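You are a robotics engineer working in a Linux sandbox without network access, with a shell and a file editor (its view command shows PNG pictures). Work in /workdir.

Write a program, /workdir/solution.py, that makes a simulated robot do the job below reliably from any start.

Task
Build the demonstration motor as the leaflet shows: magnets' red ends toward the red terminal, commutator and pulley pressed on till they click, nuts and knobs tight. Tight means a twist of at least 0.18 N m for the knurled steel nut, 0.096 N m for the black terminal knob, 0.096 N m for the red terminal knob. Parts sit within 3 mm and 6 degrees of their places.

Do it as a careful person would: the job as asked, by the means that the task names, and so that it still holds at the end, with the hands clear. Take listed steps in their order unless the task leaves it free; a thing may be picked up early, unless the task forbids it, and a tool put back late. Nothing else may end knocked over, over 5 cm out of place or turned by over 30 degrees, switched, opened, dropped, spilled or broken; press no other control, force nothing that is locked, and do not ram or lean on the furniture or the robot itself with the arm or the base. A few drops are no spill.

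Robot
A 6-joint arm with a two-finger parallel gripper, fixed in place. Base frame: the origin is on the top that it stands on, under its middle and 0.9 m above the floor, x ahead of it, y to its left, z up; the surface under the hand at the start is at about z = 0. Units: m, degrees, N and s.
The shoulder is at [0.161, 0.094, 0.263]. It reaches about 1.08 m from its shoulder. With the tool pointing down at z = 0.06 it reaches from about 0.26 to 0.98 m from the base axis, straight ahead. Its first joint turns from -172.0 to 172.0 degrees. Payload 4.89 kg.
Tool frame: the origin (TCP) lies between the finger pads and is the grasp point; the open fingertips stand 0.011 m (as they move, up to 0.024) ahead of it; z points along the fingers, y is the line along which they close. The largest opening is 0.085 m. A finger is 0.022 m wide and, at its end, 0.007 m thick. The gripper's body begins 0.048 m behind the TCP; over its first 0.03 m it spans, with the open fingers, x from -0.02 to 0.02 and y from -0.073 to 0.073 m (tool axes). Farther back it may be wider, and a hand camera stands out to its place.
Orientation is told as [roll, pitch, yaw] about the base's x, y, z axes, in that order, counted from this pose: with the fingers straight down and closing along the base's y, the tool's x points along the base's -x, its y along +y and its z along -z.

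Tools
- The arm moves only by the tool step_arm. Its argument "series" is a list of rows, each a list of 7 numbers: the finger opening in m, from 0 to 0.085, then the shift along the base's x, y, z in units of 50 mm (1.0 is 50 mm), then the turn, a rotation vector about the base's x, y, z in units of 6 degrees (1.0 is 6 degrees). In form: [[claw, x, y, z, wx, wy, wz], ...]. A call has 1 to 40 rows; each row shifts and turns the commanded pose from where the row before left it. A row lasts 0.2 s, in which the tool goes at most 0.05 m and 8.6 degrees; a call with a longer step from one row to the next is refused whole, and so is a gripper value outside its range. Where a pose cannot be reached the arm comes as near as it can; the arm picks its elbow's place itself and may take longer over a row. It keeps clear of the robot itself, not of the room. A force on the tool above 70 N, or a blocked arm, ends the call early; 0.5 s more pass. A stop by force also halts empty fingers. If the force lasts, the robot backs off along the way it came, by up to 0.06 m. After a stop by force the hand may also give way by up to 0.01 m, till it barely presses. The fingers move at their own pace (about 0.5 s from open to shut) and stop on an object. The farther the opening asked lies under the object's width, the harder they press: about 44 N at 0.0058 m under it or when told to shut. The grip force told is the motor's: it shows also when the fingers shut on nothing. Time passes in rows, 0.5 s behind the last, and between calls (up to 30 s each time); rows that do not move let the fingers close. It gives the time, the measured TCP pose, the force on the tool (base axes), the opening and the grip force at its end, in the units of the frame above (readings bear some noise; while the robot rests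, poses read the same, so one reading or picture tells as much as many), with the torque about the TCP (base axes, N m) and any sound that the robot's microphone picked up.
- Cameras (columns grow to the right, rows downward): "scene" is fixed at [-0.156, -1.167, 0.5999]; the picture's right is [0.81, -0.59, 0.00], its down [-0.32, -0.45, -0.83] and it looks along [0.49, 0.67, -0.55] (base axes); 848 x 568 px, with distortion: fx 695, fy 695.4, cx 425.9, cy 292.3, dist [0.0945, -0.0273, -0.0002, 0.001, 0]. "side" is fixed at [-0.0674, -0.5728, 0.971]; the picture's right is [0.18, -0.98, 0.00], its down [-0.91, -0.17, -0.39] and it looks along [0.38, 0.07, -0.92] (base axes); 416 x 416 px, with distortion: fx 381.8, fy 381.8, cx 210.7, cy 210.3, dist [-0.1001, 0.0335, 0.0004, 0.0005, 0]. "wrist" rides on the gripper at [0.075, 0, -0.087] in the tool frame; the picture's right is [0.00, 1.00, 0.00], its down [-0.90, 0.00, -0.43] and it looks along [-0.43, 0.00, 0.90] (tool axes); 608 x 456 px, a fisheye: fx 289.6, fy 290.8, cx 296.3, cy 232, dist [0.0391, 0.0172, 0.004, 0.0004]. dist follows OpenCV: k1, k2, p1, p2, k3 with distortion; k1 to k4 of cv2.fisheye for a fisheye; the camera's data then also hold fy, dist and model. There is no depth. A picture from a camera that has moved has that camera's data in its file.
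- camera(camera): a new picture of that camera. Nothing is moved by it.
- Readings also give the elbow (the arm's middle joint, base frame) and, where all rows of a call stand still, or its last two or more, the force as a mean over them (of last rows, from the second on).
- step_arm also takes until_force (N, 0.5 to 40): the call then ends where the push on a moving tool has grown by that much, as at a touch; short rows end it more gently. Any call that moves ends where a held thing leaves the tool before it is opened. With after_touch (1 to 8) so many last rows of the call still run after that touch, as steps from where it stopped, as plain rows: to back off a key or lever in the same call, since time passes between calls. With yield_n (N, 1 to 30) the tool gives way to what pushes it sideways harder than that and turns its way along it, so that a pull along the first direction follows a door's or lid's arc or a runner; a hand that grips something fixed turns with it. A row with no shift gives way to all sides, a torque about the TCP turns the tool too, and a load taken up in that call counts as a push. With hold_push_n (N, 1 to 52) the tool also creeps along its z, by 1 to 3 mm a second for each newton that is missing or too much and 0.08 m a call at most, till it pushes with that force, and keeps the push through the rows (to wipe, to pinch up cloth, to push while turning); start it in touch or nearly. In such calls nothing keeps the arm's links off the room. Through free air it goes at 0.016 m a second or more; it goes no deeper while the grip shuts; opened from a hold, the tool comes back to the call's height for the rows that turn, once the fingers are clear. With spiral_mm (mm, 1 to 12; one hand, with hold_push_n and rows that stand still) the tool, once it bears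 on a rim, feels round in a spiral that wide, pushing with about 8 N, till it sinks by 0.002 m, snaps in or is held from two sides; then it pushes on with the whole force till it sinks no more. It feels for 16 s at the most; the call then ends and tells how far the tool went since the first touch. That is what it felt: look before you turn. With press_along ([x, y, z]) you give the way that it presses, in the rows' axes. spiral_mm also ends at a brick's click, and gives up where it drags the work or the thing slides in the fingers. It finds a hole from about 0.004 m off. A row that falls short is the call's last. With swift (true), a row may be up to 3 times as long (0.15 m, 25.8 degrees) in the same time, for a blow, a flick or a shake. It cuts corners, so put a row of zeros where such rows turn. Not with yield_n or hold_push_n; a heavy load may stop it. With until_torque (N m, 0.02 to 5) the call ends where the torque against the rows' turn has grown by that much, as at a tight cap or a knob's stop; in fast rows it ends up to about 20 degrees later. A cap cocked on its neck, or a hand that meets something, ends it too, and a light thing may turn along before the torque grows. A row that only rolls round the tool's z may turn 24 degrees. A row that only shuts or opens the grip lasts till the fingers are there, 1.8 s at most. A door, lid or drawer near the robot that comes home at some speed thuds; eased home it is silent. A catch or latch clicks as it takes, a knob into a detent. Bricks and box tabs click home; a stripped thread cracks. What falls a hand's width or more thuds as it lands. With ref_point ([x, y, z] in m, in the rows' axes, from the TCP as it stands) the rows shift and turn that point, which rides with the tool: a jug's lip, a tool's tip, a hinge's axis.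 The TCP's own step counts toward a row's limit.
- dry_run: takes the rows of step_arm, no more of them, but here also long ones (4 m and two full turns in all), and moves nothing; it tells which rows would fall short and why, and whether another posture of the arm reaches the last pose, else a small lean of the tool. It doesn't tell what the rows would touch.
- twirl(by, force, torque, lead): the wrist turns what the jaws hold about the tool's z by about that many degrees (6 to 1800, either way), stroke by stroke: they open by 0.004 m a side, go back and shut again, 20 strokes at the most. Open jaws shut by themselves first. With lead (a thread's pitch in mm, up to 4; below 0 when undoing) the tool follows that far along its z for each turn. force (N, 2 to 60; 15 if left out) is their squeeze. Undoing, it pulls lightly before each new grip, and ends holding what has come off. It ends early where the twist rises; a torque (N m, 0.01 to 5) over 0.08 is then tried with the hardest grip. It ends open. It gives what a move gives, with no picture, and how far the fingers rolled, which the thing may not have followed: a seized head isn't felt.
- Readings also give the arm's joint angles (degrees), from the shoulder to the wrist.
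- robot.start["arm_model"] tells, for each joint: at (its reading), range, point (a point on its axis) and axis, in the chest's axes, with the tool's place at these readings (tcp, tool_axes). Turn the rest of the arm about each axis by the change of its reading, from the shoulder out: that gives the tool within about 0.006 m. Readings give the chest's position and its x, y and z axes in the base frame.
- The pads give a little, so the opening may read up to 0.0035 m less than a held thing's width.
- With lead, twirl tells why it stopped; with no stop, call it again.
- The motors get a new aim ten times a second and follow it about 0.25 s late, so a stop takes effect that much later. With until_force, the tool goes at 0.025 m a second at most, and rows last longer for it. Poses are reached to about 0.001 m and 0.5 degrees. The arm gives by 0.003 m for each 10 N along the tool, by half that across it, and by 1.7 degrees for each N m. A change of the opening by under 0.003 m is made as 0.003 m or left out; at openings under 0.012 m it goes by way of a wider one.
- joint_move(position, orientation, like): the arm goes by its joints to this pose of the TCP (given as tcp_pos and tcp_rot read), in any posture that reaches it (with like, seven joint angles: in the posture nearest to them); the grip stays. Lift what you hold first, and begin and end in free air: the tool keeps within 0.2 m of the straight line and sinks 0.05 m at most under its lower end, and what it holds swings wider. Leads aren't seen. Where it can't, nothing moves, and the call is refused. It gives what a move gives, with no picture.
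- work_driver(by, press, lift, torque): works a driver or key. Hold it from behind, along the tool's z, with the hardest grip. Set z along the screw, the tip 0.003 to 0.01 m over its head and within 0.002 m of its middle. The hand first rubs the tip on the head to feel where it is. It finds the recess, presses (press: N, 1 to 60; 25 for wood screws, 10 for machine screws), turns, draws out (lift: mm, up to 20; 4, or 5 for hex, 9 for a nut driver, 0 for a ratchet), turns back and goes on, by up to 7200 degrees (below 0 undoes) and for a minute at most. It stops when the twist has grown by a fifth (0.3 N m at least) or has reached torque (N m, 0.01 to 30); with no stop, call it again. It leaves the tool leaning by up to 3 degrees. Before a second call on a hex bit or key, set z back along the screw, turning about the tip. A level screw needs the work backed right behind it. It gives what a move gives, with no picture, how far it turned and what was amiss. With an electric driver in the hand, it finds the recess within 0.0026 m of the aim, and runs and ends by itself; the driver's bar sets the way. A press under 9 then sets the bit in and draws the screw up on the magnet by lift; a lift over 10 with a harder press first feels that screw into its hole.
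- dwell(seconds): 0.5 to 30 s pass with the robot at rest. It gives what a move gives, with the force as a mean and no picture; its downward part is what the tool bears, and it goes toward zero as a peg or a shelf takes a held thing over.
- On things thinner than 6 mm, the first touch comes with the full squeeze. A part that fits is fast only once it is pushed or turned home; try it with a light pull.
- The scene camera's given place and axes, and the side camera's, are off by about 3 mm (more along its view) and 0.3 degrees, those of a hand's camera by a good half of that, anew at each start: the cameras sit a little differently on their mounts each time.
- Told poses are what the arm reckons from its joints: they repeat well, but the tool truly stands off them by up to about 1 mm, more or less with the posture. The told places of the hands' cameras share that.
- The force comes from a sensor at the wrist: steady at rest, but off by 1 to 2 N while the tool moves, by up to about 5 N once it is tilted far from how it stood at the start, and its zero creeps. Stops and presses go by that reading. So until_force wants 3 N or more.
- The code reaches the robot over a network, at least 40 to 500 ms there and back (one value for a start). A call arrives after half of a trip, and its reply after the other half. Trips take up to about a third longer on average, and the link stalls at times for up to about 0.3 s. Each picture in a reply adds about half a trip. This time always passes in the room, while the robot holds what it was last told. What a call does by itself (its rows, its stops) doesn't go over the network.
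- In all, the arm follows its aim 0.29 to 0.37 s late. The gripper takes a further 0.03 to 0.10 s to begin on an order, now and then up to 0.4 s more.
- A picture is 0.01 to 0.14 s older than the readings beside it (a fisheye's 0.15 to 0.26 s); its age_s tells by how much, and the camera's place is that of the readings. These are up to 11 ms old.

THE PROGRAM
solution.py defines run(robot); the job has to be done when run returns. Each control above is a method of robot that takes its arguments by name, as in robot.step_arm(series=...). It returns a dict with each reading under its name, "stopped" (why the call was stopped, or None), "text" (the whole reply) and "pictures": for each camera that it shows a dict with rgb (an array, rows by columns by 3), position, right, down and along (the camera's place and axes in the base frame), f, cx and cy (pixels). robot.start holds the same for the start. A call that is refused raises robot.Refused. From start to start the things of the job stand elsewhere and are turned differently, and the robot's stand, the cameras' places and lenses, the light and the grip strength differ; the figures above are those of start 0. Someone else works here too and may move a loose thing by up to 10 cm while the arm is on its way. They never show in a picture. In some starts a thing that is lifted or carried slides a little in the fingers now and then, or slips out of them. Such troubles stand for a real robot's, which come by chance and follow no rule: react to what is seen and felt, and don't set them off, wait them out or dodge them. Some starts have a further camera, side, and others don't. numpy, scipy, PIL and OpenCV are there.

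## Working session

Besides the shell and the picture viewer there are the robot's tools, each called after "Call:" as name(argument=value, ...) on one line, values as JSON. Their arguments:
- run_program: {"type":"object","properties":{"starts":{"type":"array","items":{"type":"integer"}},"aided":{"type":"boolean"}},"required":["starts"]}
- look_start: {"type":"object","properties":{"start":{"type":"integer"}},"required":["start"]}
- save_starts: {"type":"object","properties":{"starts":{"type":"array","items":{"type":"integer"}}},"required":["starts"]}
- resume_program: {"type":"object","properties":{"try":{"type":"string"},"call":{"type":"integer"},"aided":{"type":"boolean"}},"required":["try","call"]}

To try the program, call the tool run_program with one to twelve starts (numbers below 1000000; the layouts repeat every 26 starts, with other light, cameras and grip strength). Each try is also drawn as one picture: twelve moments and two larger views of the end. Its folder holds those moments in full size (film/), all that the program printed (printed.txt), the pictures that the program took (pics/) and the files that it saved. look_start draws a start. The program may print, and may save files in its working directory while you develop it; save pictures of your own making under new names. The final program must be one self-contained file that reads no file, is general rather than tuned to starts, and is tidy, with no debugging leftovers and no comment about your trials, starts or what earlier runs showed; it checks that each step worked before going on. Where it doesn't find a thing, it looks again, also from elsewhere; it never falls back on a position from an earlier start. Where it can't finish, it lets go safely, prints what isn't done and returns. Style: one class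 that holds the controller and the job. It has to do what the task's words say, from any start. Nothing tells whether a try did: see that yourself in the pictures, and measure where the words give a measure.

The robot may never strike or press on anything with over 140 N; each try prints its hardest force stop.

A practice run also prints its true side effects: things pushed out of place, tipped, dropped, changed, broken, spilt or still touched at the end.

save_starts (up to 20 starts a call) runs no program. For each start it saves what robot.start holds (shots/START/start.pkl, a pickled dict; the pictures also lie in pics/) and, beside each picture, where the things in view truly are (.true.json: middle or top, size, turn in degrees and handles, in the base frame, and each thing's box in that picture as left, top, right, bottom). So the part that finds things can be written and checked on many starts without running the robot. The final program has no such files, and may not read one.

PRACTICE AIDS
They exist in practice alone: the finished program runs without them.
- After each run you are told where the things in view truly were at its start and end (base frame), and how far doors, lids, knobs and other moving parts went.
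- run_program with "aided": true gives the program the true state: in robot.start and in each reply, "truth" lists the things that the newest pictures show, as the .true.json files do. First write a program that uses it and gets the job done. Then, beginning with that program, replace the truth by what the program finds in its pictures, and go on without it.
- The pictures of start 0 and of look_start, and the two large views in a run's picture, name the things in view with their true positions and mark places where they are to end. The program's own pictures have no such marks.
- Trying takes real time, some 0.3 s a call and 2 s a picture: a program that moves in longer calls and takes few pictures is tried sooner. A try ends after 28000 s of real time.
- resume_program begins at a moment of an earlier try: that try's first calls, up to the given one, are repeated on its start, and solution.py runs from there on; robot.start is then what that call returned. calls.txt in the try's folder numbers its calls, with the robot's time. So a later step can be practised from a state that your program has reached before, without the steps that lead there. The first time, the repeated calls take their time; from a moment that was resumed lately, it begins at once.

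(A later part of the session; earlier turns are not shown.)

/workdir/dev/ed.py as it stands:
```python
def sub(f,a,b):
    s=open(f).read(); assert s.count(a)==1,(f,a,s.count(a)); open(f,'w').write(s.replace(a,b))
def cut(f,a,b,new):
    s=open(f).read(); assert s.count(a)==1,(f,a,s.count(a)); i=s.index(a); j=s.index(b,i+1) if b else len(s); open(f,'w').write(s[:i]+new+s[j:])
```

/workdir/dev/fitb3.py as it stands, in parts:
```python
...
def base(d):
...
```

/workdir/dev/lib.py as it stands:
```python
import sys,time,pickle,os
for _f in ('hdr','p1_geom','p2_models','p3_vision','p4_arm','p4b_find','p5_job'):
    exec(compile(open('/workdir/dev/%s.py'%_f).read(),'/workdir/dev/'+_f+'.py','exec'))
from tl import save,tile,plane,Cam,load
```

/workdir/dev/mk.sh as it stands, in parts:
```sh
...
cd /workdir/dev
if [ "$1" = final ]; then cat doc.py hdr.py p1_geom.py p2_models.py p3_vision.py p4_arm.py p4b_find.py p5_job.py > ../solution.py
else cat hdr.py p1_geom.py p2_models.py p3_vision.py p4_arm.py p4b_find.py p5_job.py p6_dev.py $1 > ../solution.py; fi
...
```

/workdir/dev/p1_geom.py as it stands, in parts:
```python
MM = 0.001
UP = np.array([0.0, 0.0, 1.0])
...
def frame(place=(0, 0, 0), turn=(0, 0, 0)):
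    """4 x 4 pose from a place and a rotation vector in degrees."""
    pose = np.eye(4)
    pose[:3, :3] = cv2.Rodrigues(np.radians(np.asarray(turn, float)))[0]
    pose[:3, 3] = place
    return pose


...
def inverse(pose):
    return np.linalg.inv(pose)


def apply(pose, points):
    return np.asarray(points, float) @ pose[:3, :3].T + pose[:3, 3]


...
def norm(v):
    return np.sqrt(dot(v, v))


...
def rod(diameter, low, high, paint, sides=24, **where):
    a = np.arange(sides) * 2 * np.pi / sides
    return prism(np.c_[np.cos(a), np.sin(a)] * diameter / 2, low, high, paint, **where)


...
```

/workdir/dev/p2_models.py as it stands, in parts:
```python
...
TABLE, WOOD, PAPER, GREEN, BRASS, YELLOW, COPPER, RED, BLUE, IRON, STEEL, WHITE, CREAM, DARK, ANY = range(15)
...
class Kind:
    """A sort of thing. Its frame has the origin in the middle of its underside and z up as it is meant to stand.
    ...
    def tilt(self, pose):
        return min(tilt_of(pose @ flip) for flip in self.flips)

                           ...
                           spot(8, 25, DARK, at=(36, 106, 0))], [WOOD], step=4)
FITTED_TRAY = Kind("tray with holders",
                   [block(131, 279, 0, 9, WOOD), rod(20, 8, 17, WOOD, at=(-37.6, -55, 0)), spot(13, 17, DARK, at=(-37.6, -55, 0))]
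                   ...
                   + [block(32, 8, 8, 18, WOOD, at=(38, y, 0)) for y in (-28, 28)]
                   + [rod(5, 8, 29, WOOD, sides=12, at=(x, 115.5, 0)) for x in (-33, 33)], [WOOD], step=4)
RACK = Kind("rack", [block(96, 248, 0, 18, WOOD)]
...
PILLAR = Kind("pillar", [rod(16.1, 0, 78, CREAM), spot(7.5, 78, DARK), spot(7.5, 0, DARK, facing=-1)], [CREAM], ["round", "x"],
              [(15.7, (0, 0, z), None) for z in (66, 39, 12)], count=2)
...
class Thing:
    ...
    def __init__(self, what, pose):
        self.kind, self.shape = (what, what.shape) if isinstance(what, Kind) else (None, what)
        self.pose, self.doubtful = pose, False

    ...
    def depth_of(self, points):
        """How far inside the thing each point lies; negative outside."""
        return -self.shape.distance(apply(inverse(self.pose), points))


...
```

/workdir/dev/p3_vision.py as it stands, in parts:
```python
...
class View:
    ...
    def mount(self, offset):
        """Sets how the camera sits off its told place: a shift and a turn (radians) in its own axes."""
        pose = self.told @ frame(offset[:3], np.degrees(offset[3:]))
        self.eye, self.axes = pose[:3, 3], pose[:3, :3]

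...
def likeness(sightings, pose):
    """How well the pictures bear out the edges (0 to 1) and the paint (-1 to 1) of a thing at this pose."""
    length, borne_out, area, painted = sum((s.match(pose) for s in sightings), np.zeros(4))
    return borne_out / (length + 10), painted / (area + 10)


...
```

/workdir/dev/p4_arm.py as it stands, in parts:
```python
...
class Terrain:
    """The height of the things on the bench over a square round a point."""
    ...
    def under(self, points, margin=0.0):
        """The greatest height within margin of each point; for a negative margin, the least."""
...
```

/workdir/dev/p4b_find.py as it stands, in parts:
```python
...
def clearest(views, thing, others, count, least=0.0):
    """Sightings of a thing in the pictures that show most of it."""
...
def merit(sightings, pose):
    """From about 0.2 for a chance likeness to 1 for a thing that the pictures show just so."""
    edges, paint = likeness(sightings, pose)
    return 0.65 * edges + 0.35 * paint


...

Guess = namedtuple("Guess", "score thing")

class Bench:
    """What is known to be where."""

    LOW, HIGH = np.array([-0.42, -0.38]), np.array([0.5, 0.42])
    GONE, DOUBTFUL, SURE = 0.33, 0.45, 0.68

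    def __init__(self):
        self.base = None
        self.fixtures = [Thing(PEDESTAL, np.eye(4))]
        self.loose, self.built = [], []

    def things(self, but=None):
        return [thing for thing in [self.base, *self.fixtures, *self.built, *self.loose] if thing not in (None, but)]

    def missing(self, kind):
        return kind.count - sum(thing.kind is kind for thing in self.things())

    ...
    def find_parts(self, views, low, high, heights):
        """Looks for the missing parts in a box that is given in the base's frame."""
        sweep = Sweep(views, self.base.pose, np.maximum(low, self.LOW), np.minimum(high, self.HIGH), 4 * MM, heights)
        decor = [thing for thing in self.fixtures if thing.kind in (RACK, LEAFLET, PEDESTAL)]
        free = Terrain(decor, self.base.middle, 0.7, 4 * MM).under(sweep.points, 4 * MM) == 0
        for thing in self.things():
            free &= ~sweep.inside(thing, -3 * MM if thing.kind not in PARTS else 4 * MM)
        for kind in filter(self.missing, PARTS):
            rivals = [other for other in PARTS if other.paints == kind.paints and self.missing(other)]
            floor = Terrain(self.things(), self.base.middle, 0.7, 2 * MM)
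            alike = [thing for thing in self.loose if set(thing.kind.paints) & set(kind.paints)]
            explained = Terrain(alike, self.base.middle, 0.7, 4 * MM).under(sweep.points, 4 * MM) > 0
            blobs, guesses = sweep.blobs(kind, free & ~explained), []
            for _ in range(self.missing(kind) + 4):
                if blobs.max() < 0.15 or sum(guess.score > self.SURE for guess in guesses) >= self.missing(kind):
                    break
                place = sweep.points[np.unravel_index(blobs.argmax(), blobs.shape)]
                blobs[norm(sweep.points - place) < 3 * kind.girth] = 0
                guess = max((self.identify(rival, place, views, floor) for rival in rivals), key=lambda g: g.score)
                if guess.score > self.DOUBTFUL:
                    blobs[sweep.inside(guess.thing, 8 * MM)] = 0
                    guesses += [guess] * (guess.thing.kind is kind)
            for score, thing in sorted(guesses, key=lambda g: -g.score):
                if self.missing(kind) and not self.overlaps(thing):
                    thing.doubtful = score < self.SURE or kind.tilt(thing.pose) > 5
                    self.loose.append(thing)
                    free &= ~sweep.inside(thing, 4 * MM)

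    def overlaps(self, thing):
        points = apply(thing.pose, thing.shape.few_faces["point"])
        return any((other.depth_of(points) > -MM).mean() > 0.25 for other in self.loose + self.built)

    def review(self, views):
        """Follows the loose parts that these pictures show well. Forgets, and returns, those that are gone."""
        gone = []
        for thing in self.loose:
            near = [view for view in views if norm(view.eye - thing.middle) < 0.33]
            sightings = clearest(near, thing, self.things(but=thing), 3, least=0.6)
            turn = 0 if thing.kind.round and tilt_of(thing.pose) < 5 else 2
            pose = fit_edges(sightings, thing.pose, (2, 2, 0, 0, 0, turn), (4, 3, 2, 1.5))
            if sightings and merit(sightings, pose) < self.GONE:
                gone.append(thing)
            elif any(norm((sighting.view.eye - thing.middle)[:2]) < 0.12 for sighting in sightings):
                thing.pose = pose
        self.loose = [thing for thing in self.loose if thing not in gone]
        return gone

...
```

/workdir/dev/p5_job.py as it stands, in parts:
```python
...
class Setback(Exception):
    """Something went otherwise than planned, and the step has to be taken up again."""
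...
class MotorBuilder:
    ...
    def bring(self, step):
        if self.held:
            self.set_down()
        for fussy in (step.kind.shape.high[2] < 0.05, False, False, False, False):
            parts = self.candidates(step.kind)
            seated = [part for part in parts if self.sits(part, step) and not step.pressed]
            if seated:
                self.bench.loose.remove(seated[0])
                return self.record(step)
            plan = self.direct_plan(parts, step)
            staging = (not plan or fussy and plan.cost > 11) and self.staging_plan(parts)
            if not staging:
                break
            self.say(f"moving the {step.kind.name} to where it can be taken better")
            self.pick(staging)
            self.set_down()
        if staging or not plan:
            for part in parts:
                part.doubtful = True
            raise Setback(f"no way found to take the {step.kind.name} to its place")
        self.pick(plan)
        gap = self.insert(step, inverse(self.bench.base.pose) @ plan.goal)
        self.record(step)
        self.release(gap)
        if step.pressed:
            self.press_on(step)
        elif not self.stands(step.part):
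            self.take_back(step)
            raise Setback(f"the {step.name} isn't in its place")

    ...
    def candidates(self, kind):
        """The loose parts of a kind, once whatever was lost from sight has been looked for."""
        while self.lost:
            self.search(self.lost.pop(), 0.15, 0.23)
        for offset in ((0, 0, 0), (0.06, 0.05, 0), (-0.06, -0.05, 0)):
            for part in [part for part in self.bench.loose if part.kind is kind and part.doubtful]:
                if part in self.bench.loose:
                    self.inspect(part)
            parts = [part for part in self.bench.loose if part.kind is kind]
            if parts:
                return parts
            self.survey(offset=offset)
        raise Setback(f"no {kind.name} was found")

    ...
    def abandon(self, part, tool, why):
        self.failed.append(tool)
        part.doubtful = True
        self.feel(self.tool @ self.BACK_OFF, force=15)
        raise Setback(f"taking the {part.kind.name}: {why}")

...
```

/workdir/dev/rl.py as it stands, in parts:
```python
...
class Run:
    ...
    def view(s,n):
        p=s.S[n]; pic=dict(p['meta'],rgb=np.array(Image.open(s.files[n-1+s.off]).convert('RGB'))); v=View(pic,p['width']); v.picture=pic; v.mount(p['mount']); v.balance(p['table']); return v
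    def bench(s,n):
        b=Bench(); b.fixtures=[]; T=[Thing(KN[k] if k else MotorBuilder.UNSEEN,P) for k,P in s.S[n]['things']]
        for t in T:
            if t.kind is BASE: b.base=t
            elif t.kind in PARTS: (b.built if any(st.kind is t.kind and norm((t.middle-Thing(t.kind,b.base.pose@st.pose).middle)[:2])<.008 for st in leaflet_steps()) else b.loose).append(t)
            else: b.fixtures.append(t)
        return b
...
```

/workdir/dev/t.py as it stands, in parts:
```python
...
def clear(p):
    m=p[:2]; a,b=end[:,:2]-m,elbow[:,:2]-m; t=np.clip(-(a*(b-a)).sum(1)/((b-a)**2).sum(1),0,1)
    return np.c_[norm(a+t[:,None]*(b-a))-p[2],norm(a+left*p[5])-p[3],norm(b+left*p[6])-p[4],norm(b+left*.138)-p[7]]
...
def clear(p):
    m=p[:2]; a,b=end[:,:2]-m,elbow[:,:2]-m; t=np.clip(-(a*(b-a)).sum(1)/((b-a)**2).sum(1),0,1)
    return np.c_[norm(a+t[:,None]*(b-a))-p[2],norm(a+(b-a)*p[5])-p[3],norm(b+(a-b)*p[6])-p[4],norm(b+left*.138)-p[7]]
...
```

Call:
run_program(starts=[0,6,8,9])

```text
start 0: the program ran to its end; ended at 1757 s after 800 calls; force stops 0; side effects: none; picture: runs/028_start0/film.png
truly, at the start (base frame, m): bearing cup middle [0.419, -0.575, 0.01], turned 103.0 degrees; wound rotor middle [0.431, -0.624, 0.059], turned 177.0 degrees; pole shoe middle [0.451, -0.469, 0.023], turned 133.0 degrees; bar magnet middle [0.438, -0.261, 0.017], turned -151.0 degrees; brush holder middle [0.379, -0.718, 0.043], turned 90.0 degrees; bridge pillar middle [0.432, -0.704, 0.048], turned -90.0 degrees; pole shoe middle [0.268, -0.273, 0.032], turned -56.0 degrees; bar magnet middle [0.344, -0.366, 0.017], turned 119.0 degrees; brush holder middle [0.325, -0.718, 0.043], turned 90.0 degrees; bridge pillar middle [0.432, -0.77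, 0.048], turned -90.0 degrees; bearing bridge middle [0.317, -0.775, 0.022], turned -90.0 degrees; flanged bush middle [0.105, -0.584, 0.009], turned -44.0 degrees; copper commutator middle [0.377, -0.234, 0.008], turned -118.0 degrees; knurled steel nut middle [0.289, -0.876, 0.007], turned -49.0 degrees; black terminal knob middle [0.379, -0.624, 0.009], turned -27.0 degrees; knurled steel nut middle [0.363, -0.885, 0.007], turned -80.0 degrees
truly, at the end (base frame, m): bearing cup middle [0.281, -0.524, 0.03], turned 63.0 degrees; wound rotor middle [0.281, -0.525, 0.083], turned 163.0 degrees; pole shoe middle [0.281, -0.495, 0.043], turned 90.0 degrees; bar magnet middle [0.281, -0.599, 0.046], turned -91.0 degrees; brush holder middle [0.252, -0.499, 0.054], turned 139.0 degrees; bridge pillar middle [0.23, -0.524, 0.059], turned -135.0 degrees; pole shoe middle [0.281, -0.555, 0.043], turned -91.0 degrees; bar magnet middle [0.282, -0.449, 0.046], turned -90.0 degrees; brush holder middle [0.311, -0.55, 0.054], turned -40.0 degrees; bridge pillar middle [0.334, -0.524, 0.059], turned -138.0 degrees; bearing bridge middle [0.282, -0.525, 0.101], turned -90.0 degrees; flanged bush middle [0.281, -0.525, 0.107], turned -24.0 degrees; copper commutator middle [0.281, -0.525, 0.08], turned -83.0 degrees; knurled steel nut middle [0.334, -0.525, 0.112], turned -87.0 degrees; black terminal knob middle [0.234, -0.428, 0.037], turned -92.0 degrees; knurled steel nut middle [0.23, -0.524, 0.112], turned -138.0 degrees
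113 taking the bearing cup: the fingers didn't close on it as they should
291 as the bar magnet is held, the hand has no room at its place
425 the commutator slipped out of the fingers
1066 moving the pulley to where it can be taken better
1513 the motor is built
first nut more twist [0.05, 0.18, 0.21, 0.16, 0.2, 0.17, 0.24, 0.26, 0.34, 0.35, 0.37, 0.34, 0.34, 0.29, 0.19, 0.23, 0.16, 0.1, 0.08, 0.09, 0.22, 0.42, 0.39, 0.53, 0.32, 0.45, 0.38] [] back [0.1, -0.12, -0.14, -0.02, -0.13, -0.09, -0.16, -0.15, -0.13, -0.02]
second nut more twist [0.01, 0.15, 0.24, 0.35, 0.29, 0.15, 0.28, 0.31, 0.24, 0.22, 0.15, 0.12, 0.03, 0.03, 0.27, 0.33, 0.41, 0.53, 0.43, 0.38, 0.33, 0.34, 0.29, 0.26, 0.24, 0.17, 0.1] [] back [-0.15, -0.28, -0.33, -0.34, -0.39, -0.36, -0.19, -0.32, -0.39, -0.39]
red knob more twist [-0.02, 0.1, 0.1, 0.11, 0.13, 0.09, 0.16, 0.17, 0.14, 0.3, 0.33, 0.36, 0.34, 0.14, 0.33, 0.28, 0.26, 0.17, 0.17, 0.06, 0.05, 0.27, 0.44] [] back [0.12, 0.03, -0.18, -0.15, -0.09, -0.15, -0.18, -0.12, -0.11, -0.13]
black knob more twist [-0.01, 0.16, 0.15, 0.16, 0.17, 0.17, 0.16, 0.16, 0.14, 0.39, 0.31, 0.25, 0.24, 0.1, 0.24, 0.17, 0.11, 0.12, 0.21, 0.32, 0.43] [] back [0.02, -0.05, -0.13, -0.14, -0.15, -0.18, -0.11, -0.05, -0.07, -0.15]

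start 6: the program ran to its end; ended at 789 s after 327 calls; force stops 0; side effects: none; picture: runs/028_start6/film.png
truly, at the start (base frame, m): bearing cup middle [0.508, -0.341, 0.01], turned -78.0 degrees; wound rotor middle [0.742, -0.243, 0.059], turned 31.0 degrees; pole shoe middle [0.455, -0.076, 0.023], turned 4.0 degrees; bar magnet middle [0.511, -0.405, 0.008], turned -144.0 degrees; brush holder middle [0.837, -0.378, 0.043], turned 138.0 degrees; bridge pillar middle [0.862, -0.33, 0.048], turned -42.0 degrees; pole shoe middle [0.562, -0.121, 0.032], turned 130.0 degrees; bar magnet middle [0.42, -0.194, 0.017], turned -91.0 degrees; brush holder middle [0.801, -0.418, 0.043], turned 138.0 degrees; bridge pillar middle [0.911, -0.374, 0.048], turned -42.0 degrees; bearing bridge middle [0.837, -0.463, 0.022], turned -42.0 degrees; flanged bush middle [0.571, -0.427, 0.009], turned -133.0 degrees; copper commutator middle [0.709, -0.183, 0.008], turned 54.0 degrees; knurled steel nut middle [0.863, -0.57, 0.007], turned 152.0 degrees; black terminal knob middle [0.35, -0.38, 0.009], turned -86.0 degrees; knurled steel nut middle [1.002, -0.362, 0.007], turned -19.0 degrees
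truly, at the end (base frame, m): bearing cup middle [0.642, -0.313, 0.03], turned -39.0 degrees; wound rotor middle [0.642, -0.312, 0.083], turned 18.0 degrees; pole shoe middle [0.663, -0.334, 0.043], turned -45.0 degrees; bar magnet middle [0.695, -0.366, 0.046], turned -45.0 degrees; brush holder middle [0.602, -0.316, 0.054], turned -175.0 degrees; bridge pillar middle [0.678, -0.276, 0.059], turned -101.0 degrees; pole shoe middle [0.62, -0.292, 0.043], turned 135.0 degrees; bar magnet middle [0.588, -0.26, 0.046], turned -45.0 degrees; brush holder middle [0.68, -0.31, 0.054], turned 5.0 degrees; bridge pillar middle [0.911, -0.374, 0.048], turned -42.0 degrees; bearing bridge middle [0.837, -0.463, 0.022], turned -42.0 degrees; flanged bush middle [0.571, -0.427, 0.009], turned -133.0 degrees; copper commutator middle [0.642, -0.312, 0.08], turned -6.0 degrees; knurled steel nut middle [0.863, -0.57, 0.007], turned 152.0 degrees; black terminal knob middle [0.35, -0.38, 0.009], turned -86.0 degrees; knurled steel nut middle [1.002, -0.362, 0.007], turned -19.0 degrees
215 something isn't where it was
514 no way found to take the pillar to its place
529 no way found to take the pillar to its place
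554 no way found to take the pillar to its place
579 no way found to take the pillar to its place
601 no way found to take the pillar to its place
626 no way found to take the pillar to its place
652 no way found to take the pillar to its place
677 no way found to take the pillar to its place
702 no way found to take the pillar to its place
726 no way found to take the pillar to its place
751 no way found to take the pillar to its place
774 no way found to take the pillar to its place
774 giving up: too many setbacks
786 not done: second pillar, bridge, flanged bush, first nut, second nut, pulley, red knob, black knob

start 8: the program ran to its end; ended at 1555 s after 738 calls; force stops 0; side effects: none; picture: runs/028_start8/film.png
truly, at the start (base frame, m): bearing cup middle [0.51, -0.385, 0.01], turned 82.0 degrees; wound rotor middle [0.489, -0.119, 0.068], turned 22.0 degrees; pole shoe middle [0.447, -0.391, 0.023], turned -130.0 degrees; bar magnet middle [0.688, -0.153, 0.008], turned -36.0 degrees; brush holder middle [0.829, -0.378, 0.043], turned 135.0 degrees; bridge pillar middle [0.856, -0.33, 0.048], turned -45.0 degrees; pole shoe middle [0.46, -0.259, 0.032], turned -58.0 degrees; bar magnet middle [0.603, 0.093, 0.008], turned 92.0 degrees; brush holder middle [0.791, -0.416, 0.043], turned 135.0 degrees; bridge pillar middle [0.903, -0.377, 0.048], turned -45.0 degrees; bearing bridge middle [0.826, -0.462, 0.022], turned -45.0 degrees; flanged bush middle [0.868, -0.592, 0.009], turned 118.0 degrees; copper commutator middle [0.559, -0.473, 0.008], turned 144.0 degrees; knurled steel nut middle [0.659, -0.483, 0.016], turned -157.0 degrees; black terminal knob middle [0.555, 0.053, 0.009], turned -80.0 degrees; knurled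 steel nut middle [0.811, -0.604, 0.007], turned 35.0 degrees
truly, at the end (base frame, m): bearing cup middle [0.64, -0.313, 0.03], turned 130.0 degrees; wound rotor middle [0.64, -0.313, 0.083], turned 7.0 degrees; pole shoe middle [0.619, -0.291, 0.043], turned 135.0 degrees; bar magnet middle [0.693, -0.366, 0.046], turned -46.0 degrees; brush holder middle [0.601, -0.316, 0.054], turned -175.0 degrees; bridge pillar middle [0.678, -0.276, 0.059], turned -92.0 degrees; pole shoe middle [0.662, -0.334, 0.043], turned -46.0 degrees; bar magnet middle [0.588, -0.26, 0.046], turned -46.0 degrees; brush holder middle [0.68, -0.31, 0.054], turned 5.0 degrees; bridge pillar middle [0.603, -0.349, 0.059], turned -104.0 degrees; bearing bridge middle [0.64, -0.313, 0.101], turned -45.0 degrees; flanged bush middle [0.64, -0.313, 0.107], turned 117.0 degrees; copper commutator middle [0.64, -0.313, 0.08], turned 179.0 degrees; knurled steel nut middle [0.677, -0.276, 0.112], turned 127.0 degrees; black terminal knob middle [0.539, -0.278, 0.037], turned 140.0 degrees; knurled steel nut middle [0.603, -0.349, 0.112], turned -11.0 degrees
577 moving the flanged bush to where it can be taken better
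1314 the motor is built
first nut more twist [0.01, 0.14, 0.12, 0.18, 0.12, 0.13, 0.12, 0.11, 0.13, 0.09, 0.06, 0.02, 0.13, 0.26, 0.29, 0.34, 0.34, 0.34, 0.32, 0.26, 0.25, 0.22, 0.16, 0.15, 0.12, 0.04, -0.02] [] back [-0.19, -0.32, -0.31, -0.36, -0.29, -0.34, -0.26, -0.37, -0.26, -0.27]
second nut more twist [-0.03, 0.18, 0.17, 0.17, 0.14, 0.14, 0.15, 0.09, 0.08, -0.02, 0.13, 0.23, 0.39, 0.37, 0.33, 0.27, 0.29, 0.2, 0.19, 0.16, 0.08, 0.04, 0.01, 0.17, 0.33, 0.39, 0.23] [] back [0.03, -0.08, -0.07, -0.03, 0.01, -0.02, -0.04, -0.1, -0.12, -0.18]
red knob more twist [0.03, 0.11, 0.07, 0.16, 0.18, 0.08, 0.13, 0.17, 0.31, 0.27, 0.26, 0.22, 0.18, 0.21, 0.18, 0.16, 0.17, 0.1, 0.18, 0.3, 0.35, 0.34, 0.31, 0.21, 0.22, 0.14, 0.2] [] back [-0.13, -0.18, -0.18, -0.12, -0.11, -0.12, -0.16, -0.05, -0.13, -0.11]
black knob more twist [0.0, 0.06, 0.07, 0.03, -0.02, 0.17, 0.14, 0.23, 0.14, 0.19, 0.19, 0.14, 0.14, 0.04, 0.09, 0.1, 0.3, 0.27, 0.2, 0.25, 0.19, 0.16, 0.16, 0.17, 0.14, 0.14, 0.09] [] back [-0.11, -0.16, -0.09, -0.09, -0.08, -0.06, -0.1, -0.05, -0.14, -0.14]

start 9: the program ran to its end; ended at 1617 s after 753 calls; force stops 0; side effects: none; picture: runs/028_start9/film.png
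truly, at the start (base frame, m): bearing cup middle [0.167, -0.615, 0.01], turned -63.0 degrees; wound rotor middle [0.07, -0.595, 0.059], turned -89.0 degrees; pole shoe middle [0.561, -0.349, 0.023], turned -33.0 degrees; bar magnet middle [0.285, -0.355, 0.017], turned 17.0 degrees; brush holder middle [0.373, -0.844, 0.043], turned 91.0 degrees; bridge pillar middle [0.426, -0.828, 0.048], turned -89.0 degrees; pole shoe middle [0.399, -0.683, 0.023], turned -141.0 degrees; bar magnet middle [0.144, -0.563, 0.008], turned 6.0 degrees; brush holder middle [0.319, -0.845, 0.043], turned 91.0 degrees; bridge pillar middle [0.427, -0.894, 0.048], turned -89.0 degrees; bearing bridge middle [0.313, -0.902, 0.022], turned -89.0 degrees; flanged bush middle [0.121, -0.633, 0.009], turned -9.0 degrees; copper commutator middle [0.473, -0.357, 0.008], turned -152.0 degrees; knurled steel nut middle [0.006, -0.745, 0.007], turned 82.0 degrees; black terminal knob middle [0.504, -0.317, 0.009], turned 99.0 degrees; knurled steel nut middle [0.084, -0.847, 0.007], turned 14.0 degrees
truly, at the end (base frame, m): bearing cup middle [0.282, -0.625, 0.03], turned -49.0 degrees; wound rotor middle [0.282, -0.625, 0.083], turned -70.0 degrees; pole shoe middle [0.282, -0.595, 0.043], turned 89.0 degrees; bar magnet middle [0.282, -0.699, 0.046], turned -90.0 degrees; brush holder middle [0.253, -0.599, 0.054], turned 140.0 degrees; bridge pillar middle [0.334, -0.625, 0.059], turned -136.0 degrees; pole shoe middle [0.282, -0.654, 0.043], turned -90.0 degrees; bar magnet middle [0.282, -0.549, 0.046], turned -90.0 degrees; brush holder middle [0.312, -0.65, 0.054], turned -40.0 degrees; bridge pillar middle [0.23, -0.624, 0.059], turned -91.0 degrees; bearing bridge middle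 [0.282, -0.625, 0.101], turned 90.0 degrees; flanged bush middle [0.282, -0.625, 0.107], turned 0.0 degrees; copper commutator middle [0.282, -0.625, 0.08], turned 123.0 degrees; knurled steel nut middle [0.23, -0.624, 0.112], turned 67.0 degrees; black terminal knob middle [0.234, -0.528, 0.037], turned 61.0 degrees; knurled steel nut middle [0.334, -0.625, 0.112], turned -1.0 degrees
298 taking the commutator: the fingers didn't close on it as they should
328 moving the commutator to where it can be taken better
353 the commutator slipped out of the fingers
938 moving the pulley to where it can be taken better
1364 the motor is built
first nut more twist [0.02, 0.17, 0.24, 0.22, 0.19, 0.28, 0.22, 0.27, 0.23, 0.24, 0.22, 0.18, 0.15, 0.12, 0.07, 0.05, -0.01, 0.08, 0.19, 0.29, 0.24, 0.27, 0.19, 0.19, 0.18, 0.16, 0.11] [] back [-0.11, -0.17, -0.15, -0.19, -0.19, -0.21, -0.14, -0.14, -0.14, -0.12]
second nut more twist [-0.06, 0.05, 0.08, 0.12, 0.13, 0.13, 0.17, 0.26, 0.27, 0.25, 0.2, 0.19, 0.18, 0.14, 0.12, 0.04, 0.05, -0.04, 0.07, 0.2, 0.3, 0.26, 0.25, 0.24, 0.2, 0.1, 0.13] [] back [-0.16, -0.2, -0.15, -0.16, -0.19, -0.15, -0.14, -0.14, -0.1, -0.1]
red knob more twist [0.01, 0.19, 0.23, 0.24, 0.21, 0.24, 0.17, 0.23, 0.21, 0.19, 0.14, 0.08, 0.09, 0.09, 0.07, 0.16, 0.2, 0.21, 0.22, 0.17, 0.2, 0.15, 0.13, 0.13, 0.09, 0.09, 0.03] [] back [-0.12, -0.17, -0.18, -0.18, -0.19, -0.19, -0.19, -0.2, -0.19, -0.2]
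black knob more twist [0.04, 0.13, 0.23, 0.23, 0.17, 0.21, 0.23, 0.23, 0.23, 0.21, 0.17, 0.15, 0.11, 0.12, 0.13, 0.08, 0.13, 0.24, 0.22, 0.21, 0.19, 0.2, 0.2, 0.07, 0.13, 0.14, 0.11] [] back [-0.17, -0.17, -0.17, -0.19, -0.18, -0.17, -0.18, -0.16, -0.17, -0.17]
```

```bash
cd /workdir/runs/028_start6; grep -n "==\|plan \|mount\|guess pillar" log.txt | tail -n +20 | head -70; cat /workdir/dev/rl.py
```

```text
195:== t260 [415 s real, cpu 62] first magnet: done
196:   plan bar magnet [-240.4  -72.6   17.1] tilt 0 cost 3.6 w22 gap 12 lean 0/0 leeway 0.108 cpu 0.3
220:== t288 [456 s real, cpu 64] second magnet: done
221:   plan rotor [ 21.8 120.9  60.2] tilt 0 cost 0.8 w6 gap 12 lean 0/0 leeway 0.180 cpu 9.3
246:== t325 [517 s real, cpu 75] rotor: done
258:   plan commutator [-44.7 140.1   8.5] tilt 0 cost 4.0 w22 gap 12 lean 8/8 leeway 0.179 cpu 2.1
293:== t387 [617 s real, cpu 82] commutator: done
294:   plan brush holder [186.7  38.6  44.9] tilt 0 cost 4.0 w16 gap 12 lean 8/8 leeway 0.123 cpu 1.3
295:   plan brush holder [184.5  92.4  44.6] tilt 0 cost 4.0 w16 gap 12 lean 8/8 leeway 0.108 cpu 0.3
322:== t422 [674 s real, cpu 85] first brush holder: done
323:   plan brush holder [184.3  91.9  44.2] tilt 0 cost 3.7 w16 gap 12 lean 8/8 leeway 0.108 cpu 0.3
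349:== t458 [733 s real, cpu 87] second brush holder: done
359:     guess pillar [163. 186.   8.] tilt 90 score 0.56
360:     guess pillar [185. 183.   8.] tilt 90 score 0.55
361:     guess pillar [187. 186.   8.] tilt 90 score 0.57
362:     guess pillar [209. 185.   7.] tilt 90 score 0.57
363:     guess pillar [179. 186.   8.] tilt 90 score 0.57
365:   plan pillar [167.5 143.4  48.5] tilt 0 cost 2.4 w16 gap 12 lean 0/0 leeway 0.054 cpu 5.1
385:== t514 [821 s real, cpu 104] first pillar: done
386:   plan pillar [186.5 186.3   7.5] tilt 90 None cpu 0.3
387:   plan pillar [186.5 186.3   7.5] tilt 90 None cpu 0.3
388:== t514 [822 s real, cpu 105] no way found to take the pillar to its place
398:     guess pillar [185. 185.   8.] tilt 90 score 0.56
399:     guess pillar [151. 186.   8.] tilt 90 score 0.55
400:     guess pillar [166. 181.  21.] tilt 75 score 0.55
401:     guess pillar [187. 185.   7.] tilt 90 score 0.57
402:     guess pillar [185. 185.   8.] tilt 90 score 0.56
404:   plan pillar [187.2 185.3   7.5] tilt 90 None cpu 0.3
405:   plan pillar [187.2 185.3   7.5] tilt 90 None cpu 0.3
406:== t529 [852 s real, cpu 116] no way found to take the pillar to its place
416:     guess pillar [169. 186.   5.] tilt 89 score 0.57
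417:     guess pillar [184. 185.   7.] tilt 90 score 0.60
418:     guess pillar [169. 186.   7.] tilt 90 score 0.58
419:     guess pillar [190. 185.   7.] tilt 90 score 0.61
420:     guess pillar [172. 185.   8.] tilt 90 score 0.58
422:   plan pillar [190.  184.7   6.5] tilt 90 None cpu 0.3
423:   plan pillar [190.  184.7   6.5] tilt 90 None cpu 0.3
424:== t554 [890 s real, cpu 127] no way found to take the pillar to its place
434:     guess pillar [174. 187.   7.] tilt 90 score 0.60
435:     guess pillar [190. 186.   7.] tilt 90 score 0.61
436:     guess pillar [174. 187.   7.] tilt 90 score 0.60
437:     guess pillar [191. 186.   7.] tilt 90 score 0.62
438:     guess pillar [189. 186.   7.] tilt 90 score 0.62
440:   plan pillar [189.4 186.3   6.9] tilt 90 None cpu 0.3
441:   plan pillar [189.4 186.3   6.9] tilt 90 None cpu 0.3
442:== t579 [929 s real, cpu 137] no way found to take the pillar to its place
452:     guess pillar [173. 187.   7.] tilt 90 score 0.59
453:     guess pillar [173. 187.   7.] tilt 90 score 0.59
454:     guess pillar [177. 187.   6.] tilt 90 score 0.60
455:     guess pillar [199. 186.   7.] tilt 90 score 0.61
456:     guess pillar [192. 186.   8.] tilt 90 score 0.60
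458:   plan pillar [198.5 186.1   6.7] tilt 90 None cpu 0.3
459:   plan pillar [198.5 186.1   6.7] tilt 90 None cpu 0.4
460:== t601 [967 s real, cpu 149] no way found to take the pillar to its place
470:     guess pillar [186. 186.   7.] tilt 90 score 0.59
471:     guess pillar [190. 186.   6.] tilt 90 score 0.61
472:     guess pillar [207. 185.   6.] tilt 90 score 0.59
473:     guess pillar [186. 186.   7.] tilt 90 score 0.59
474:     guess pillar [201. 186.   6.] tilt 90 score 0.59
476:   plan pillar [190.  186.    6.1] tilt 90 None cpu 0.4
477:   plan pillar [190.  186.    6.1] tilt 90 None cpu 0.3
478:== t626 [1006 s real, cpu 160] no way found to take the pillar to its place
488:     guess pillar [183. 186.   6.] tilt 90 score 0.57
489:     guess pillar [165. 187.   6.] tilt 90 score 0.58
490:     guess pillar [187. 186.   6.] tilt 90 score 0.59
491:     guess pillar [201. 185.   6.] tilt 90 score 0.59
492:     guess pillar [186. 186.   7.] tilt 90 score 0.57
494:   plan pillar [186.6 185.9   6.1] tilt 90 None cpu 0.3
495:   plan pillar [186.6 185.9   6.1] tilt 90 None cpu 0.3
496:== t652 [1043 s real, cpu 171] no way found to take the pillar to its place
from lib import *
import glob,json
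from PIL import Image
np.set_printoptions(precision=2,suppress=True,linewidth=200)
KN={k.name:k for k in PARTS+[BASE,LEAFLET,PLAIN_TRAY,FITTED_TRAY,RACK,PEDESTAL]}
class Run:
    def __init__(s,name):
        s.d=glob.glob('/workdir/runs/*'+name)[-1] if not os.path.isdir('/workdir/runs/'+name) else '/workdir/runs/'+name
        s.S={p['n']:p for p in pickle.load(open(s.d+'/states.pkl','rb'))}; s.files=sorted(glob.glob(s.d+'/pics/*wrist*.png'),key=lambda f:int(os.path.basename(f).split('_')[0]))
        s.off=len(s.files)-max(s.S)
    def view(s,n):
        p=s.S[n]; pic=dict(p['meta'],rgb=np.array(Image.open(s.files[n-1+s.off]).convert('RGB'))); v=View(pic,p['width']); v.picture=pic; v.mount(p['mount']); v.balance(p['table']); return v
    def bench(s,n):
        b=Bench(); b.fixtures=[]; T=[Thing(KN[k] if k else MotorBuilder.UNSEEN,P) for k,P in s.S[n]['things']]
        for t in T:
            if t.kind is BASE: b.base=t
            elif t.kind in PARTS: (b.built if any(st.kind is t.kind and norm((t.middle-Thing(t.kind,b.base.pose@st.pose).middle)[:2])<.008 for st in leaflet_steps()) else b.loose).append(t)
            else: b.fixtures.append(t)
        return b
    def held(s,n):
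        h=s.S[n]['held']; return h and Thing(KN[h[0]],h[1])
    def M(s,n):
        class R: pass
        r=R(); T=s.S[n]['tool']; r.start=dict(tcp_pos=T[:3,3],tcp_rot=Rotation.from_matrix((T@HAND_DOWN)[:3,:3]).as_euler('xyz',degrees=True),width=s.S[n]['width'],time=0); M=MotorBuilder(r); M.bench=s.bench(n); M.mount=s.S[n]['mount']; M.table=s.S[n]['table']; return M
    def show(s,n,around=None,size=None,z=1.5):
        v=s.view(n); b=s.bench(n); T=[t for t in b.things() if t.kind and t.kind is not PEDESTAL]+[s.held(n)]*bool(s.held(n))
        if around is None: lo=np.zeros(2); dim=tuple(int(k) for k in v.size*z)
        else: lo=v.project(around)-size/z/2; dim=(size,size)
        im=cv2.warpAffine((255*(v.picture['rgb']/255.)**.75).astype(np.uint8),np.array([[z,0,-lo[0]*z],[0,z,-lo[1]*z]]),dim,flags=cv2.INTER_CUBIC)
        for t in T:
            e=Sighting(t,v,[o for o in T if o is not t],held=True).edges(t.pose,2)
            for p in ((v.project(e[0])-lo)*z if e else []):
                if abs(p).max()<3000: cv2.circle(im,tuple(int(q*16) for q in p),8,(255,0,255),-1,cv2.LINE_AA,4)
        cv2.putText(im,str(n),(4,16),0,.55,(255,255,0),2); return im
```

```bash
cd /workdir/runs/028_start6; sed -n 1,75p log.txt | grep -v "#" | cut -c1-260; sed -n 246,258p log.txt | cut -c1-200; sed -n 349,365p log.txt | cut -c1-200; cat /workdir/dev/v.py
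```

```text
   pic 1 find_base/look_at/look
   pic 2 find_base/look_at/look
   pic 3 find_base/look_at/look
   pic 4 take_stock/look_at/look
   pic 5 take_stock/look_at/look
   pic 6 take_stock/look_at/look
   pic 7 survey/look_at/look
   pic 8 survey/look_at/look
   pic 9 survey/look_at/look
   pic 10 survey/look_at/look
   pic 11 survey/look_at/look
   pic 12 survey/look_at/look
   pic 13 survey/look_at/look
   pic 14 survey/look_at/look
   pic 15 survey/look_at/look
     guess bridge [244.  33.  22.] tilt 0 score 0.80
     guess bar magnet [ -27. -158.    8.] tilt 0 score 0.87
     guess bar magnet [-241.  -73.   17.] tilt 0 score 0.84
     guess rotor [ 21. 121.  60.] tilt 0 score 0.78
     guess black knob [-158. -254.    8.] tilt 0 score 0.75
     guess brush holder [187.  38.  45.] tilt 0 score 0.79
     guess black knob [169.  37.  19.] tilt 90 score 0.54
     guess brush holder [184.  92.  44.] tilt 0 score 0.78
     guess black knob [165.  91.  30.] tilt 5 score 0.57
     guess pillar [168. 144.  48.] tilt 0 score 0.71
     guess pillar [-128.   19.    7.] tilt 90 score 0.45
     guess pillar [-128.  -18.    8.] tilt 90 score 0.45
     guess pillar [-129.   55.    7.] tilt 90 score 0.49
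     guess pillar [-128.  -18.    8.] tilt 90 score 0.44
     guess pillar [187. 186.   8.] tilt 90 score 0.59
     guess pole shoe [-299.   36.   23.] tilt 0 score 0.70
     guess pole shoe [-192.   80.   32.] tilt 0 score 0.69
     guess pulley [-188.   22.   19.] tilt 0 score 0.72
     guess knurled nut [338. -24.   7.] tilt 0 score 0.73
     guess knurled nut [288. 221.   7.] tilt 0 score 0.69
     guess commutator [ -67. -404.   11.] tilt 90 score 0.47
     guess commutator [-236. -384.   14.] tilt 130 score 0.63
     guess commutator [-45. 140.   8.] tilt 0 score 0.66
     guess commutator [ 440. -382.   11.] tilt 143 score 0.53
     guess red knob [  86. -123.    8.] tilt 0 score 0.84
     guess black knob [-158. -254.    8.] tilt 0 score 0.75
     guess flanged bush [  30. -131.    9.] tilt 0 score 0.73
     guess bearing cup [  30. -130.   10.] tilt 0 score 0.51
     guess bearing cup [-188.   29.   37.] tilt 90 score 0.46
     guess bearing cup [ -75. -114.   10.] tilt 0 score 0.61
     guess bearing cup [-403.  135.   28.] tilt 0 score 0.57
   find_parts missing [] cpu 30
   mount [ 1.   1.3 -1.3  0.2  1.2 -1.4] table [207.2 188.1 156.1] base [ 642.9 -312.3    0. ] -45.0 [('pedestal', array([-675.4, -233.8,    0. ])), ('tray', array([-201.9,   26.2,    0. ])), ('tray with holders', array([206.6,  31.2,   0. ])), ('rack', array(
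   pic 16 look_round/look_at/look
   pic 17 look_round/look_at/look
   pic 18 look_round/look_at/look
   pic 19 look_round/look_at/look
   base True [-0.6  0.1  0.9] 0.09 like 0.64
     guess bearing cup [ -75. -114.   10.] tilt 0 score 0.70
   find_parts missing [] cpu 0
   plan bearing cup [ -75.1 -113.8    9.6] tilt 0 cost 1.7 w18 gap 12 lean 0/0 leeway 0.180 cpu 2.7
== t325 [517 s real, cpu 75] rotor: done
  #147 t329 look_round/look_at/travel  n12 tcp [-20.6 170.9  77.1] F[-0.9 -0.4  0.4] Tz0.05 w85.2 j7 18
   pic 61 look_round/look_at/look
  #149 t333 look_round/look_at/travel  n10 tcp [-55.9 153.8  70.9] F[ 0.2 -0.2 -0.1] Tz0.02 w85.2 j7 4
   pic 62 look_round/look_at/look
  #151 t337 look_round/look_at/travel  n11 tcp [-25.1 124.   70.3] F[ 0.4 -0.2  0.7] Tz0.01 w85.2 j7 -44
   pic 63 look_round/look_at/look
  #153 t340 look_round/look_at/travel  n11 tcp [ 50.5 148.   70.2] F[ 0.2 -0.2 -0.1] Tz-0.01 w85.2 j7 1
   pic 64 look_round/look_at/look
   base True [0.2 0.3 0.3] -0.04 like 0.48
     guess commutator [-45. 140.   8.] tilt 0 score 0.76
   find_parts missing [] cpu 0
   plan commutator [-44.7 140.1   8.5] tilt 0 cost 4.0 w22 gap 12 lean 8/8 leeway 0.179 cpu 2.1
== t458 [733 s real, cpu 87] second brush holder: done
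  #216 t463 look_round/look_at/travel  n16 tcp [150.8 193.8 168.8] F[ 0.1  0.1 -0.2] Tz-0.01 w85.2 j7 1
   pic 84 look_round/look_at/look
  #218 t466 look_round/look_at/travel  n10 tcp [166.5 176.  136.5] F[0.3 0.4 0.2] Tz0.00 w85.2 j7 16
   pic 85 look_round/look_at/look
  #220 t470 look_round/look_at/travel  n8 tcp [199.6 140.7 139.4] F[ 0.2 -0.  -0. ] Tz0.00 w85.2 j7 -1
   pic 86 look_round/look_at/look
  #222 t473 look_round/look_at/travel  n8 tcp [231.9 163.8 135.9] F[-0.5  0.5  0.2] Tz-0.02 w85.2 j7 -2
   pic 87 look_round/look_at/look
   base True [ 0.6  0.2 -0.3] 0.10 like 0.59
     guess pillar [163. 186.   8.] tilt 90 score 0.56
     guess pillar [185. 183.   8.] tilt 90 score 0.55
     guess pillar [187. 186.   8.] tilt 90 score 0.57
     guess pillar [209. 185.   7.] tilt 90 score 0.57
     guess pillar [179. 186.   8.] tilt 90 score 0.57
   find_parts missing [] cpu 8
   plan pillar [167.5 143.4  48.5] tilt 0 cost 2.4 w16 gap 12 lean 0/0 leeway 0.054 cpu 5.1
from rl import *
r=Run(sys.argv[1]); ims=[r.show(int(n),z=1) for n in sys.argv[2:]]; save(tile(ims,2))
```

```bash
cd /workdir/dev; python3 v.py 028_start6 11 85 86 87
```

```text
(no output)
```

View /tmp/v.png

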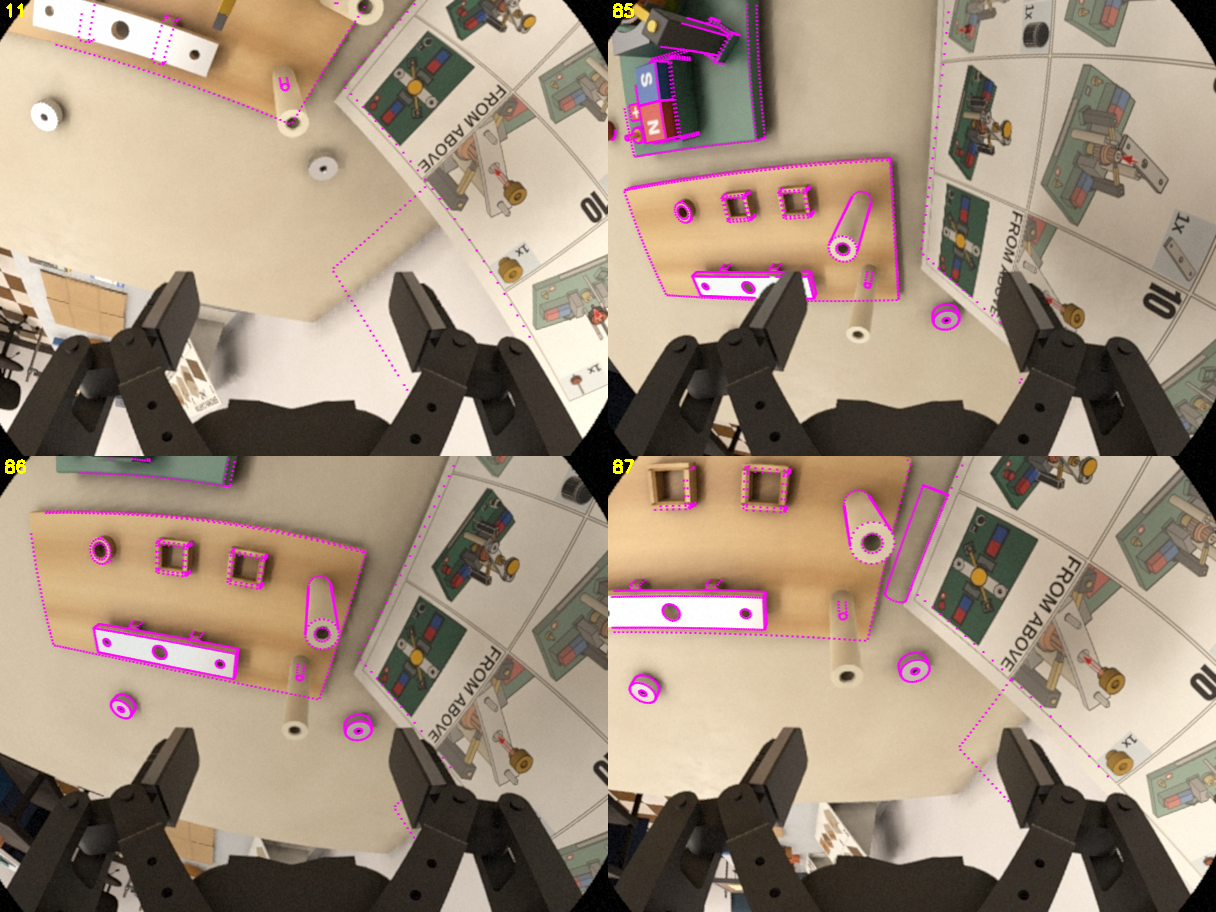

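```bash
cd /workdir/dev; python3 - <<'E'
from ed import *
sub('p2_models.py','''FITTED_TRAY = Kind(''','''PEGS = np.array([(x, 115.5, 0) for x in (-33, 33)])
FITTED_TRAY = Kind(''')
sub('p2_models.py','[rod(5, 8, 29, WOOD, sides=12, at=(x, 115.5, 0)) for x in (-33, 33)]','[rod(5, 8, 29, WOOD, sides=12, at=peg) for peg in PEGS]')
sub('p2_models.py','self.pose, self.doubtful = pose, False','self.pose, self.doubtful, self.score = pose, False, 1.0')
sub('p4b_find.py','self.loose, self.built = [], []','self.loose, self.built, self.phantoms = [], [], []')
sub('p4b_find.py','''            alike = [thing for thing in self.loose if set(thing.kind.paints) & set(kind.paints)]
            explained = Terrain(alike, self.base.middle, 0.7, 4 * MM).under(sweep.points, 4 * MM) > 0
            blobs, guesses = sweep.blobs(kind, free & ~explained), []
''','''            phantoms = [thing for thing in self.phantoms if thing.kind is kind]
            alike = [thing for thing in self.loose if set(thing.kind.paints) & set(kind.paints)] + phantoms
            unexplained = free & (Terrain(alike, self.base.middle, 0.7, 4 * MM).under(sweep.points, 4 * MM) == 0)
            blobs, guesses = sweep.blobs(kind, unexplained), []
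            for place in self.usual_places(kind):
                blobs += unexplained & (norm(sweep.points - place) < 6 * MM)
''')
sub('p4b_find.py','''                if self.missing(kind) and not self.overlaps(thing):
                    thing.doubtful = score < self.SURE or kind.tilt(thing.pose) > 5
''','''                if self.missing(kind) and not overlaps(thing, self.loose + self.built + phantoms):
                    thing.score, thing.doubtful = score, score < self.SURE or kind.tilt(thing.pose) > 5
''')
cut('p4b_find.py','    def overlaps(self, thing):','    def review(','''    def usual_places(self, kind):
        """Pillars look much like the bench, so the tray's pegs are tried first for them."""
        return [apply(tray.pose, peg * MM + UP * 0.046) for tray in self.fixtures for peg in PEGS
                if tray.kind is FITTED_TRAY and kind is PILLAR]

    def distrust(self, part):
        """Has a part looked at anew. One that never showed clearly is taken for a chance likeness."""
        part.doubtful = True
        if part.score < self.FAINT:
            self.loose.remove(part)
            self.phantoms.append(part)

''')
sub('p4b_find.py','''Guess = namedtuple''','''def overlaps(thing, others):
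    points = apply(thing.pose, thing.shape.few_faces["point"])
    return any((other.depth_of(points) > -MM).mean() > 0.25 for other in others)


Guess = namedtuple''')
sub('p4b_find.py','GONE, DOUBTFUL, SURE = 0.33, 0.45, 0.68','GONE, DOUBTFUL, FAINT, SURE = 0.33, 0.45, 0.63, 0.68')
sub('p5_job.py','''            for part in parts:
                part.doubtful = True
''','''            for part in parts:
                self.bench.distrust(part)
''')
sub('p5_job.py','''        self.failed.append(tool)
        part.doubtful = True
''','''        self.failed.append(tool)
        self.bench.distrust(part)
''')
sub('p5_job.py','''        raise Setback(f"no {kind.name} was found")''','''        self.bench.phantoms.clear()
        raise Setback(f"no {kind.name} was found")''')
E
cat lib.py; cat > t15.py <<'E'
from rl import *
r=Run(sys.argv[1]); b=r.bench(16); V=[r.view(n) for n in range(1,16)]
for v in V: v.mount(r.S[16]['mount'])
b.loose=[t for t in b.loose if t.kind is not PILLAR]
old=Bench.identify
def ident(B,kind,place,views,floor):
    g=old(B,kind,place,views,floor)
    if g.thing:
        sg=clearest(views,g.thing,B.things(),4); P=g.thing.pose
        print(kind.name,(apply(inverse(B.base.pose),g.thing.middle)*1000).round(),'tilt %.0f %.2f'%(kind.tilt(P),g.score),np.round(likeness(sg,P),2),[round(merit(sg,P@frame((0,0,d))),2) for d in (-.01,0,.01)])
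    return g
Bench.identify=ident
b.find_parts(V,b.LOW,b.HIGH,np.arange(0.008, 0.05, 0.009))
E
python3 t15.py 028_start6; python3 t15.py 028_start8; python3 t15.py 028_start9
```

```text
import sys,time,pickle,os
for _f in ('hdr','p1_geom','p2_models','p3_vision','p4_arm','p4b_find','p5_job'):
    exec(compile(open('/workdir/dev/%s.py'%_f).read(),'/workdir/dev/'+_f+'.py','exec'))
from tl import save,tile,plane,Cam,load
pillar [167. 144.  48.] tilt 0 0.65 [0.71 0.38] [np.float64(0.51), np.float64(0.6), np.float64(0.41)]
pillar [233. 147.  49.] tilt 0 0.63 [0.69 0.38] [np.float64(0.48), np.float64(0.58), np.float64(0.41)]
pillar [-128.   19.    7.] tilt 90 0.45 [0.41 0.46] [np.float64(0.45), np.float64(0.43), np.float64(0.43)]
pillar [-128.  -28.    7.] tilt 90 0.44 [0.44 0.39] [np.float64(0.43), np.float64(0.42), np.float64(0.41)]
pillar [-129.   55.    7.] tilt 90 0.49 [0.43 0.55] [np.float64(0.48), np.float64(0.47), np.float64(0.48)]
pillar [187. 186.   8.] tilt 90 0.59 [0.41 0.87] [np.float64(0.57), np.float64(0.57), np.float64(0.57)]
bearing cup [-188.   29.   37.] tilt 90 0.46 [0.15 0.72] [np.float64(0.1), np.float64(0.35), np.float64(0.32)]
bearing cup [ -75. -114.   10.] tilt 0 0.61 [0.86 0.02] [np.float64(0.19), np.float64(0.56), np.float64(0.17)]
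bearing cup [-403.  133.   37.] tilt 63 0.60 [0.58 0.63] [np.float64(0.57), np.float64(0.6), np.float64(0.15)]
pillar [164. 140.  48.] tilt 0 0.72 [0.71 0.55] [np.float64(0.54), np.float64(0.65), np.float64(0.47)]
pillar [230. 140.  48.] tilt 0 0.64 [0.64 0.48] [np.float64(0.49), np.float64(0.59), np.float64(0.36)]
pillar [-122.   44.   27.] tilt 90 0.43 [0.34 0.18] [np.float64(0.28), np.float64(0.28), np.float64(0.26)]
pillar [-131.   83.    8.] tilt 90 0.36 [0.18 0.64] [np.float64(0.34), np.float64(0.34), np.float64(0.34)]
pillar [120. 109.   6.] tilt 90 0.52 [0.33 0.73] [np.float64(0.44), np.float64(0.47), np.float64(0.44)]
pillar [-135.   42.    7.] tilt 90 0.39 [0.34 0.45] [np.float64(0.39), np.float64(0.38), np.float64(0.37)]
pillar [203. 144.  49.] tilt 0 0.70 [0.73 0.51] [np.float64(0.55), np.float64(0.65), np.float64(0.41)]
pillar [269. 145.  48.] tilt 0 0.69 [0.69 0.56] [np.float64(0.54), np.float64(0.64), np.float64(0.41)]
```

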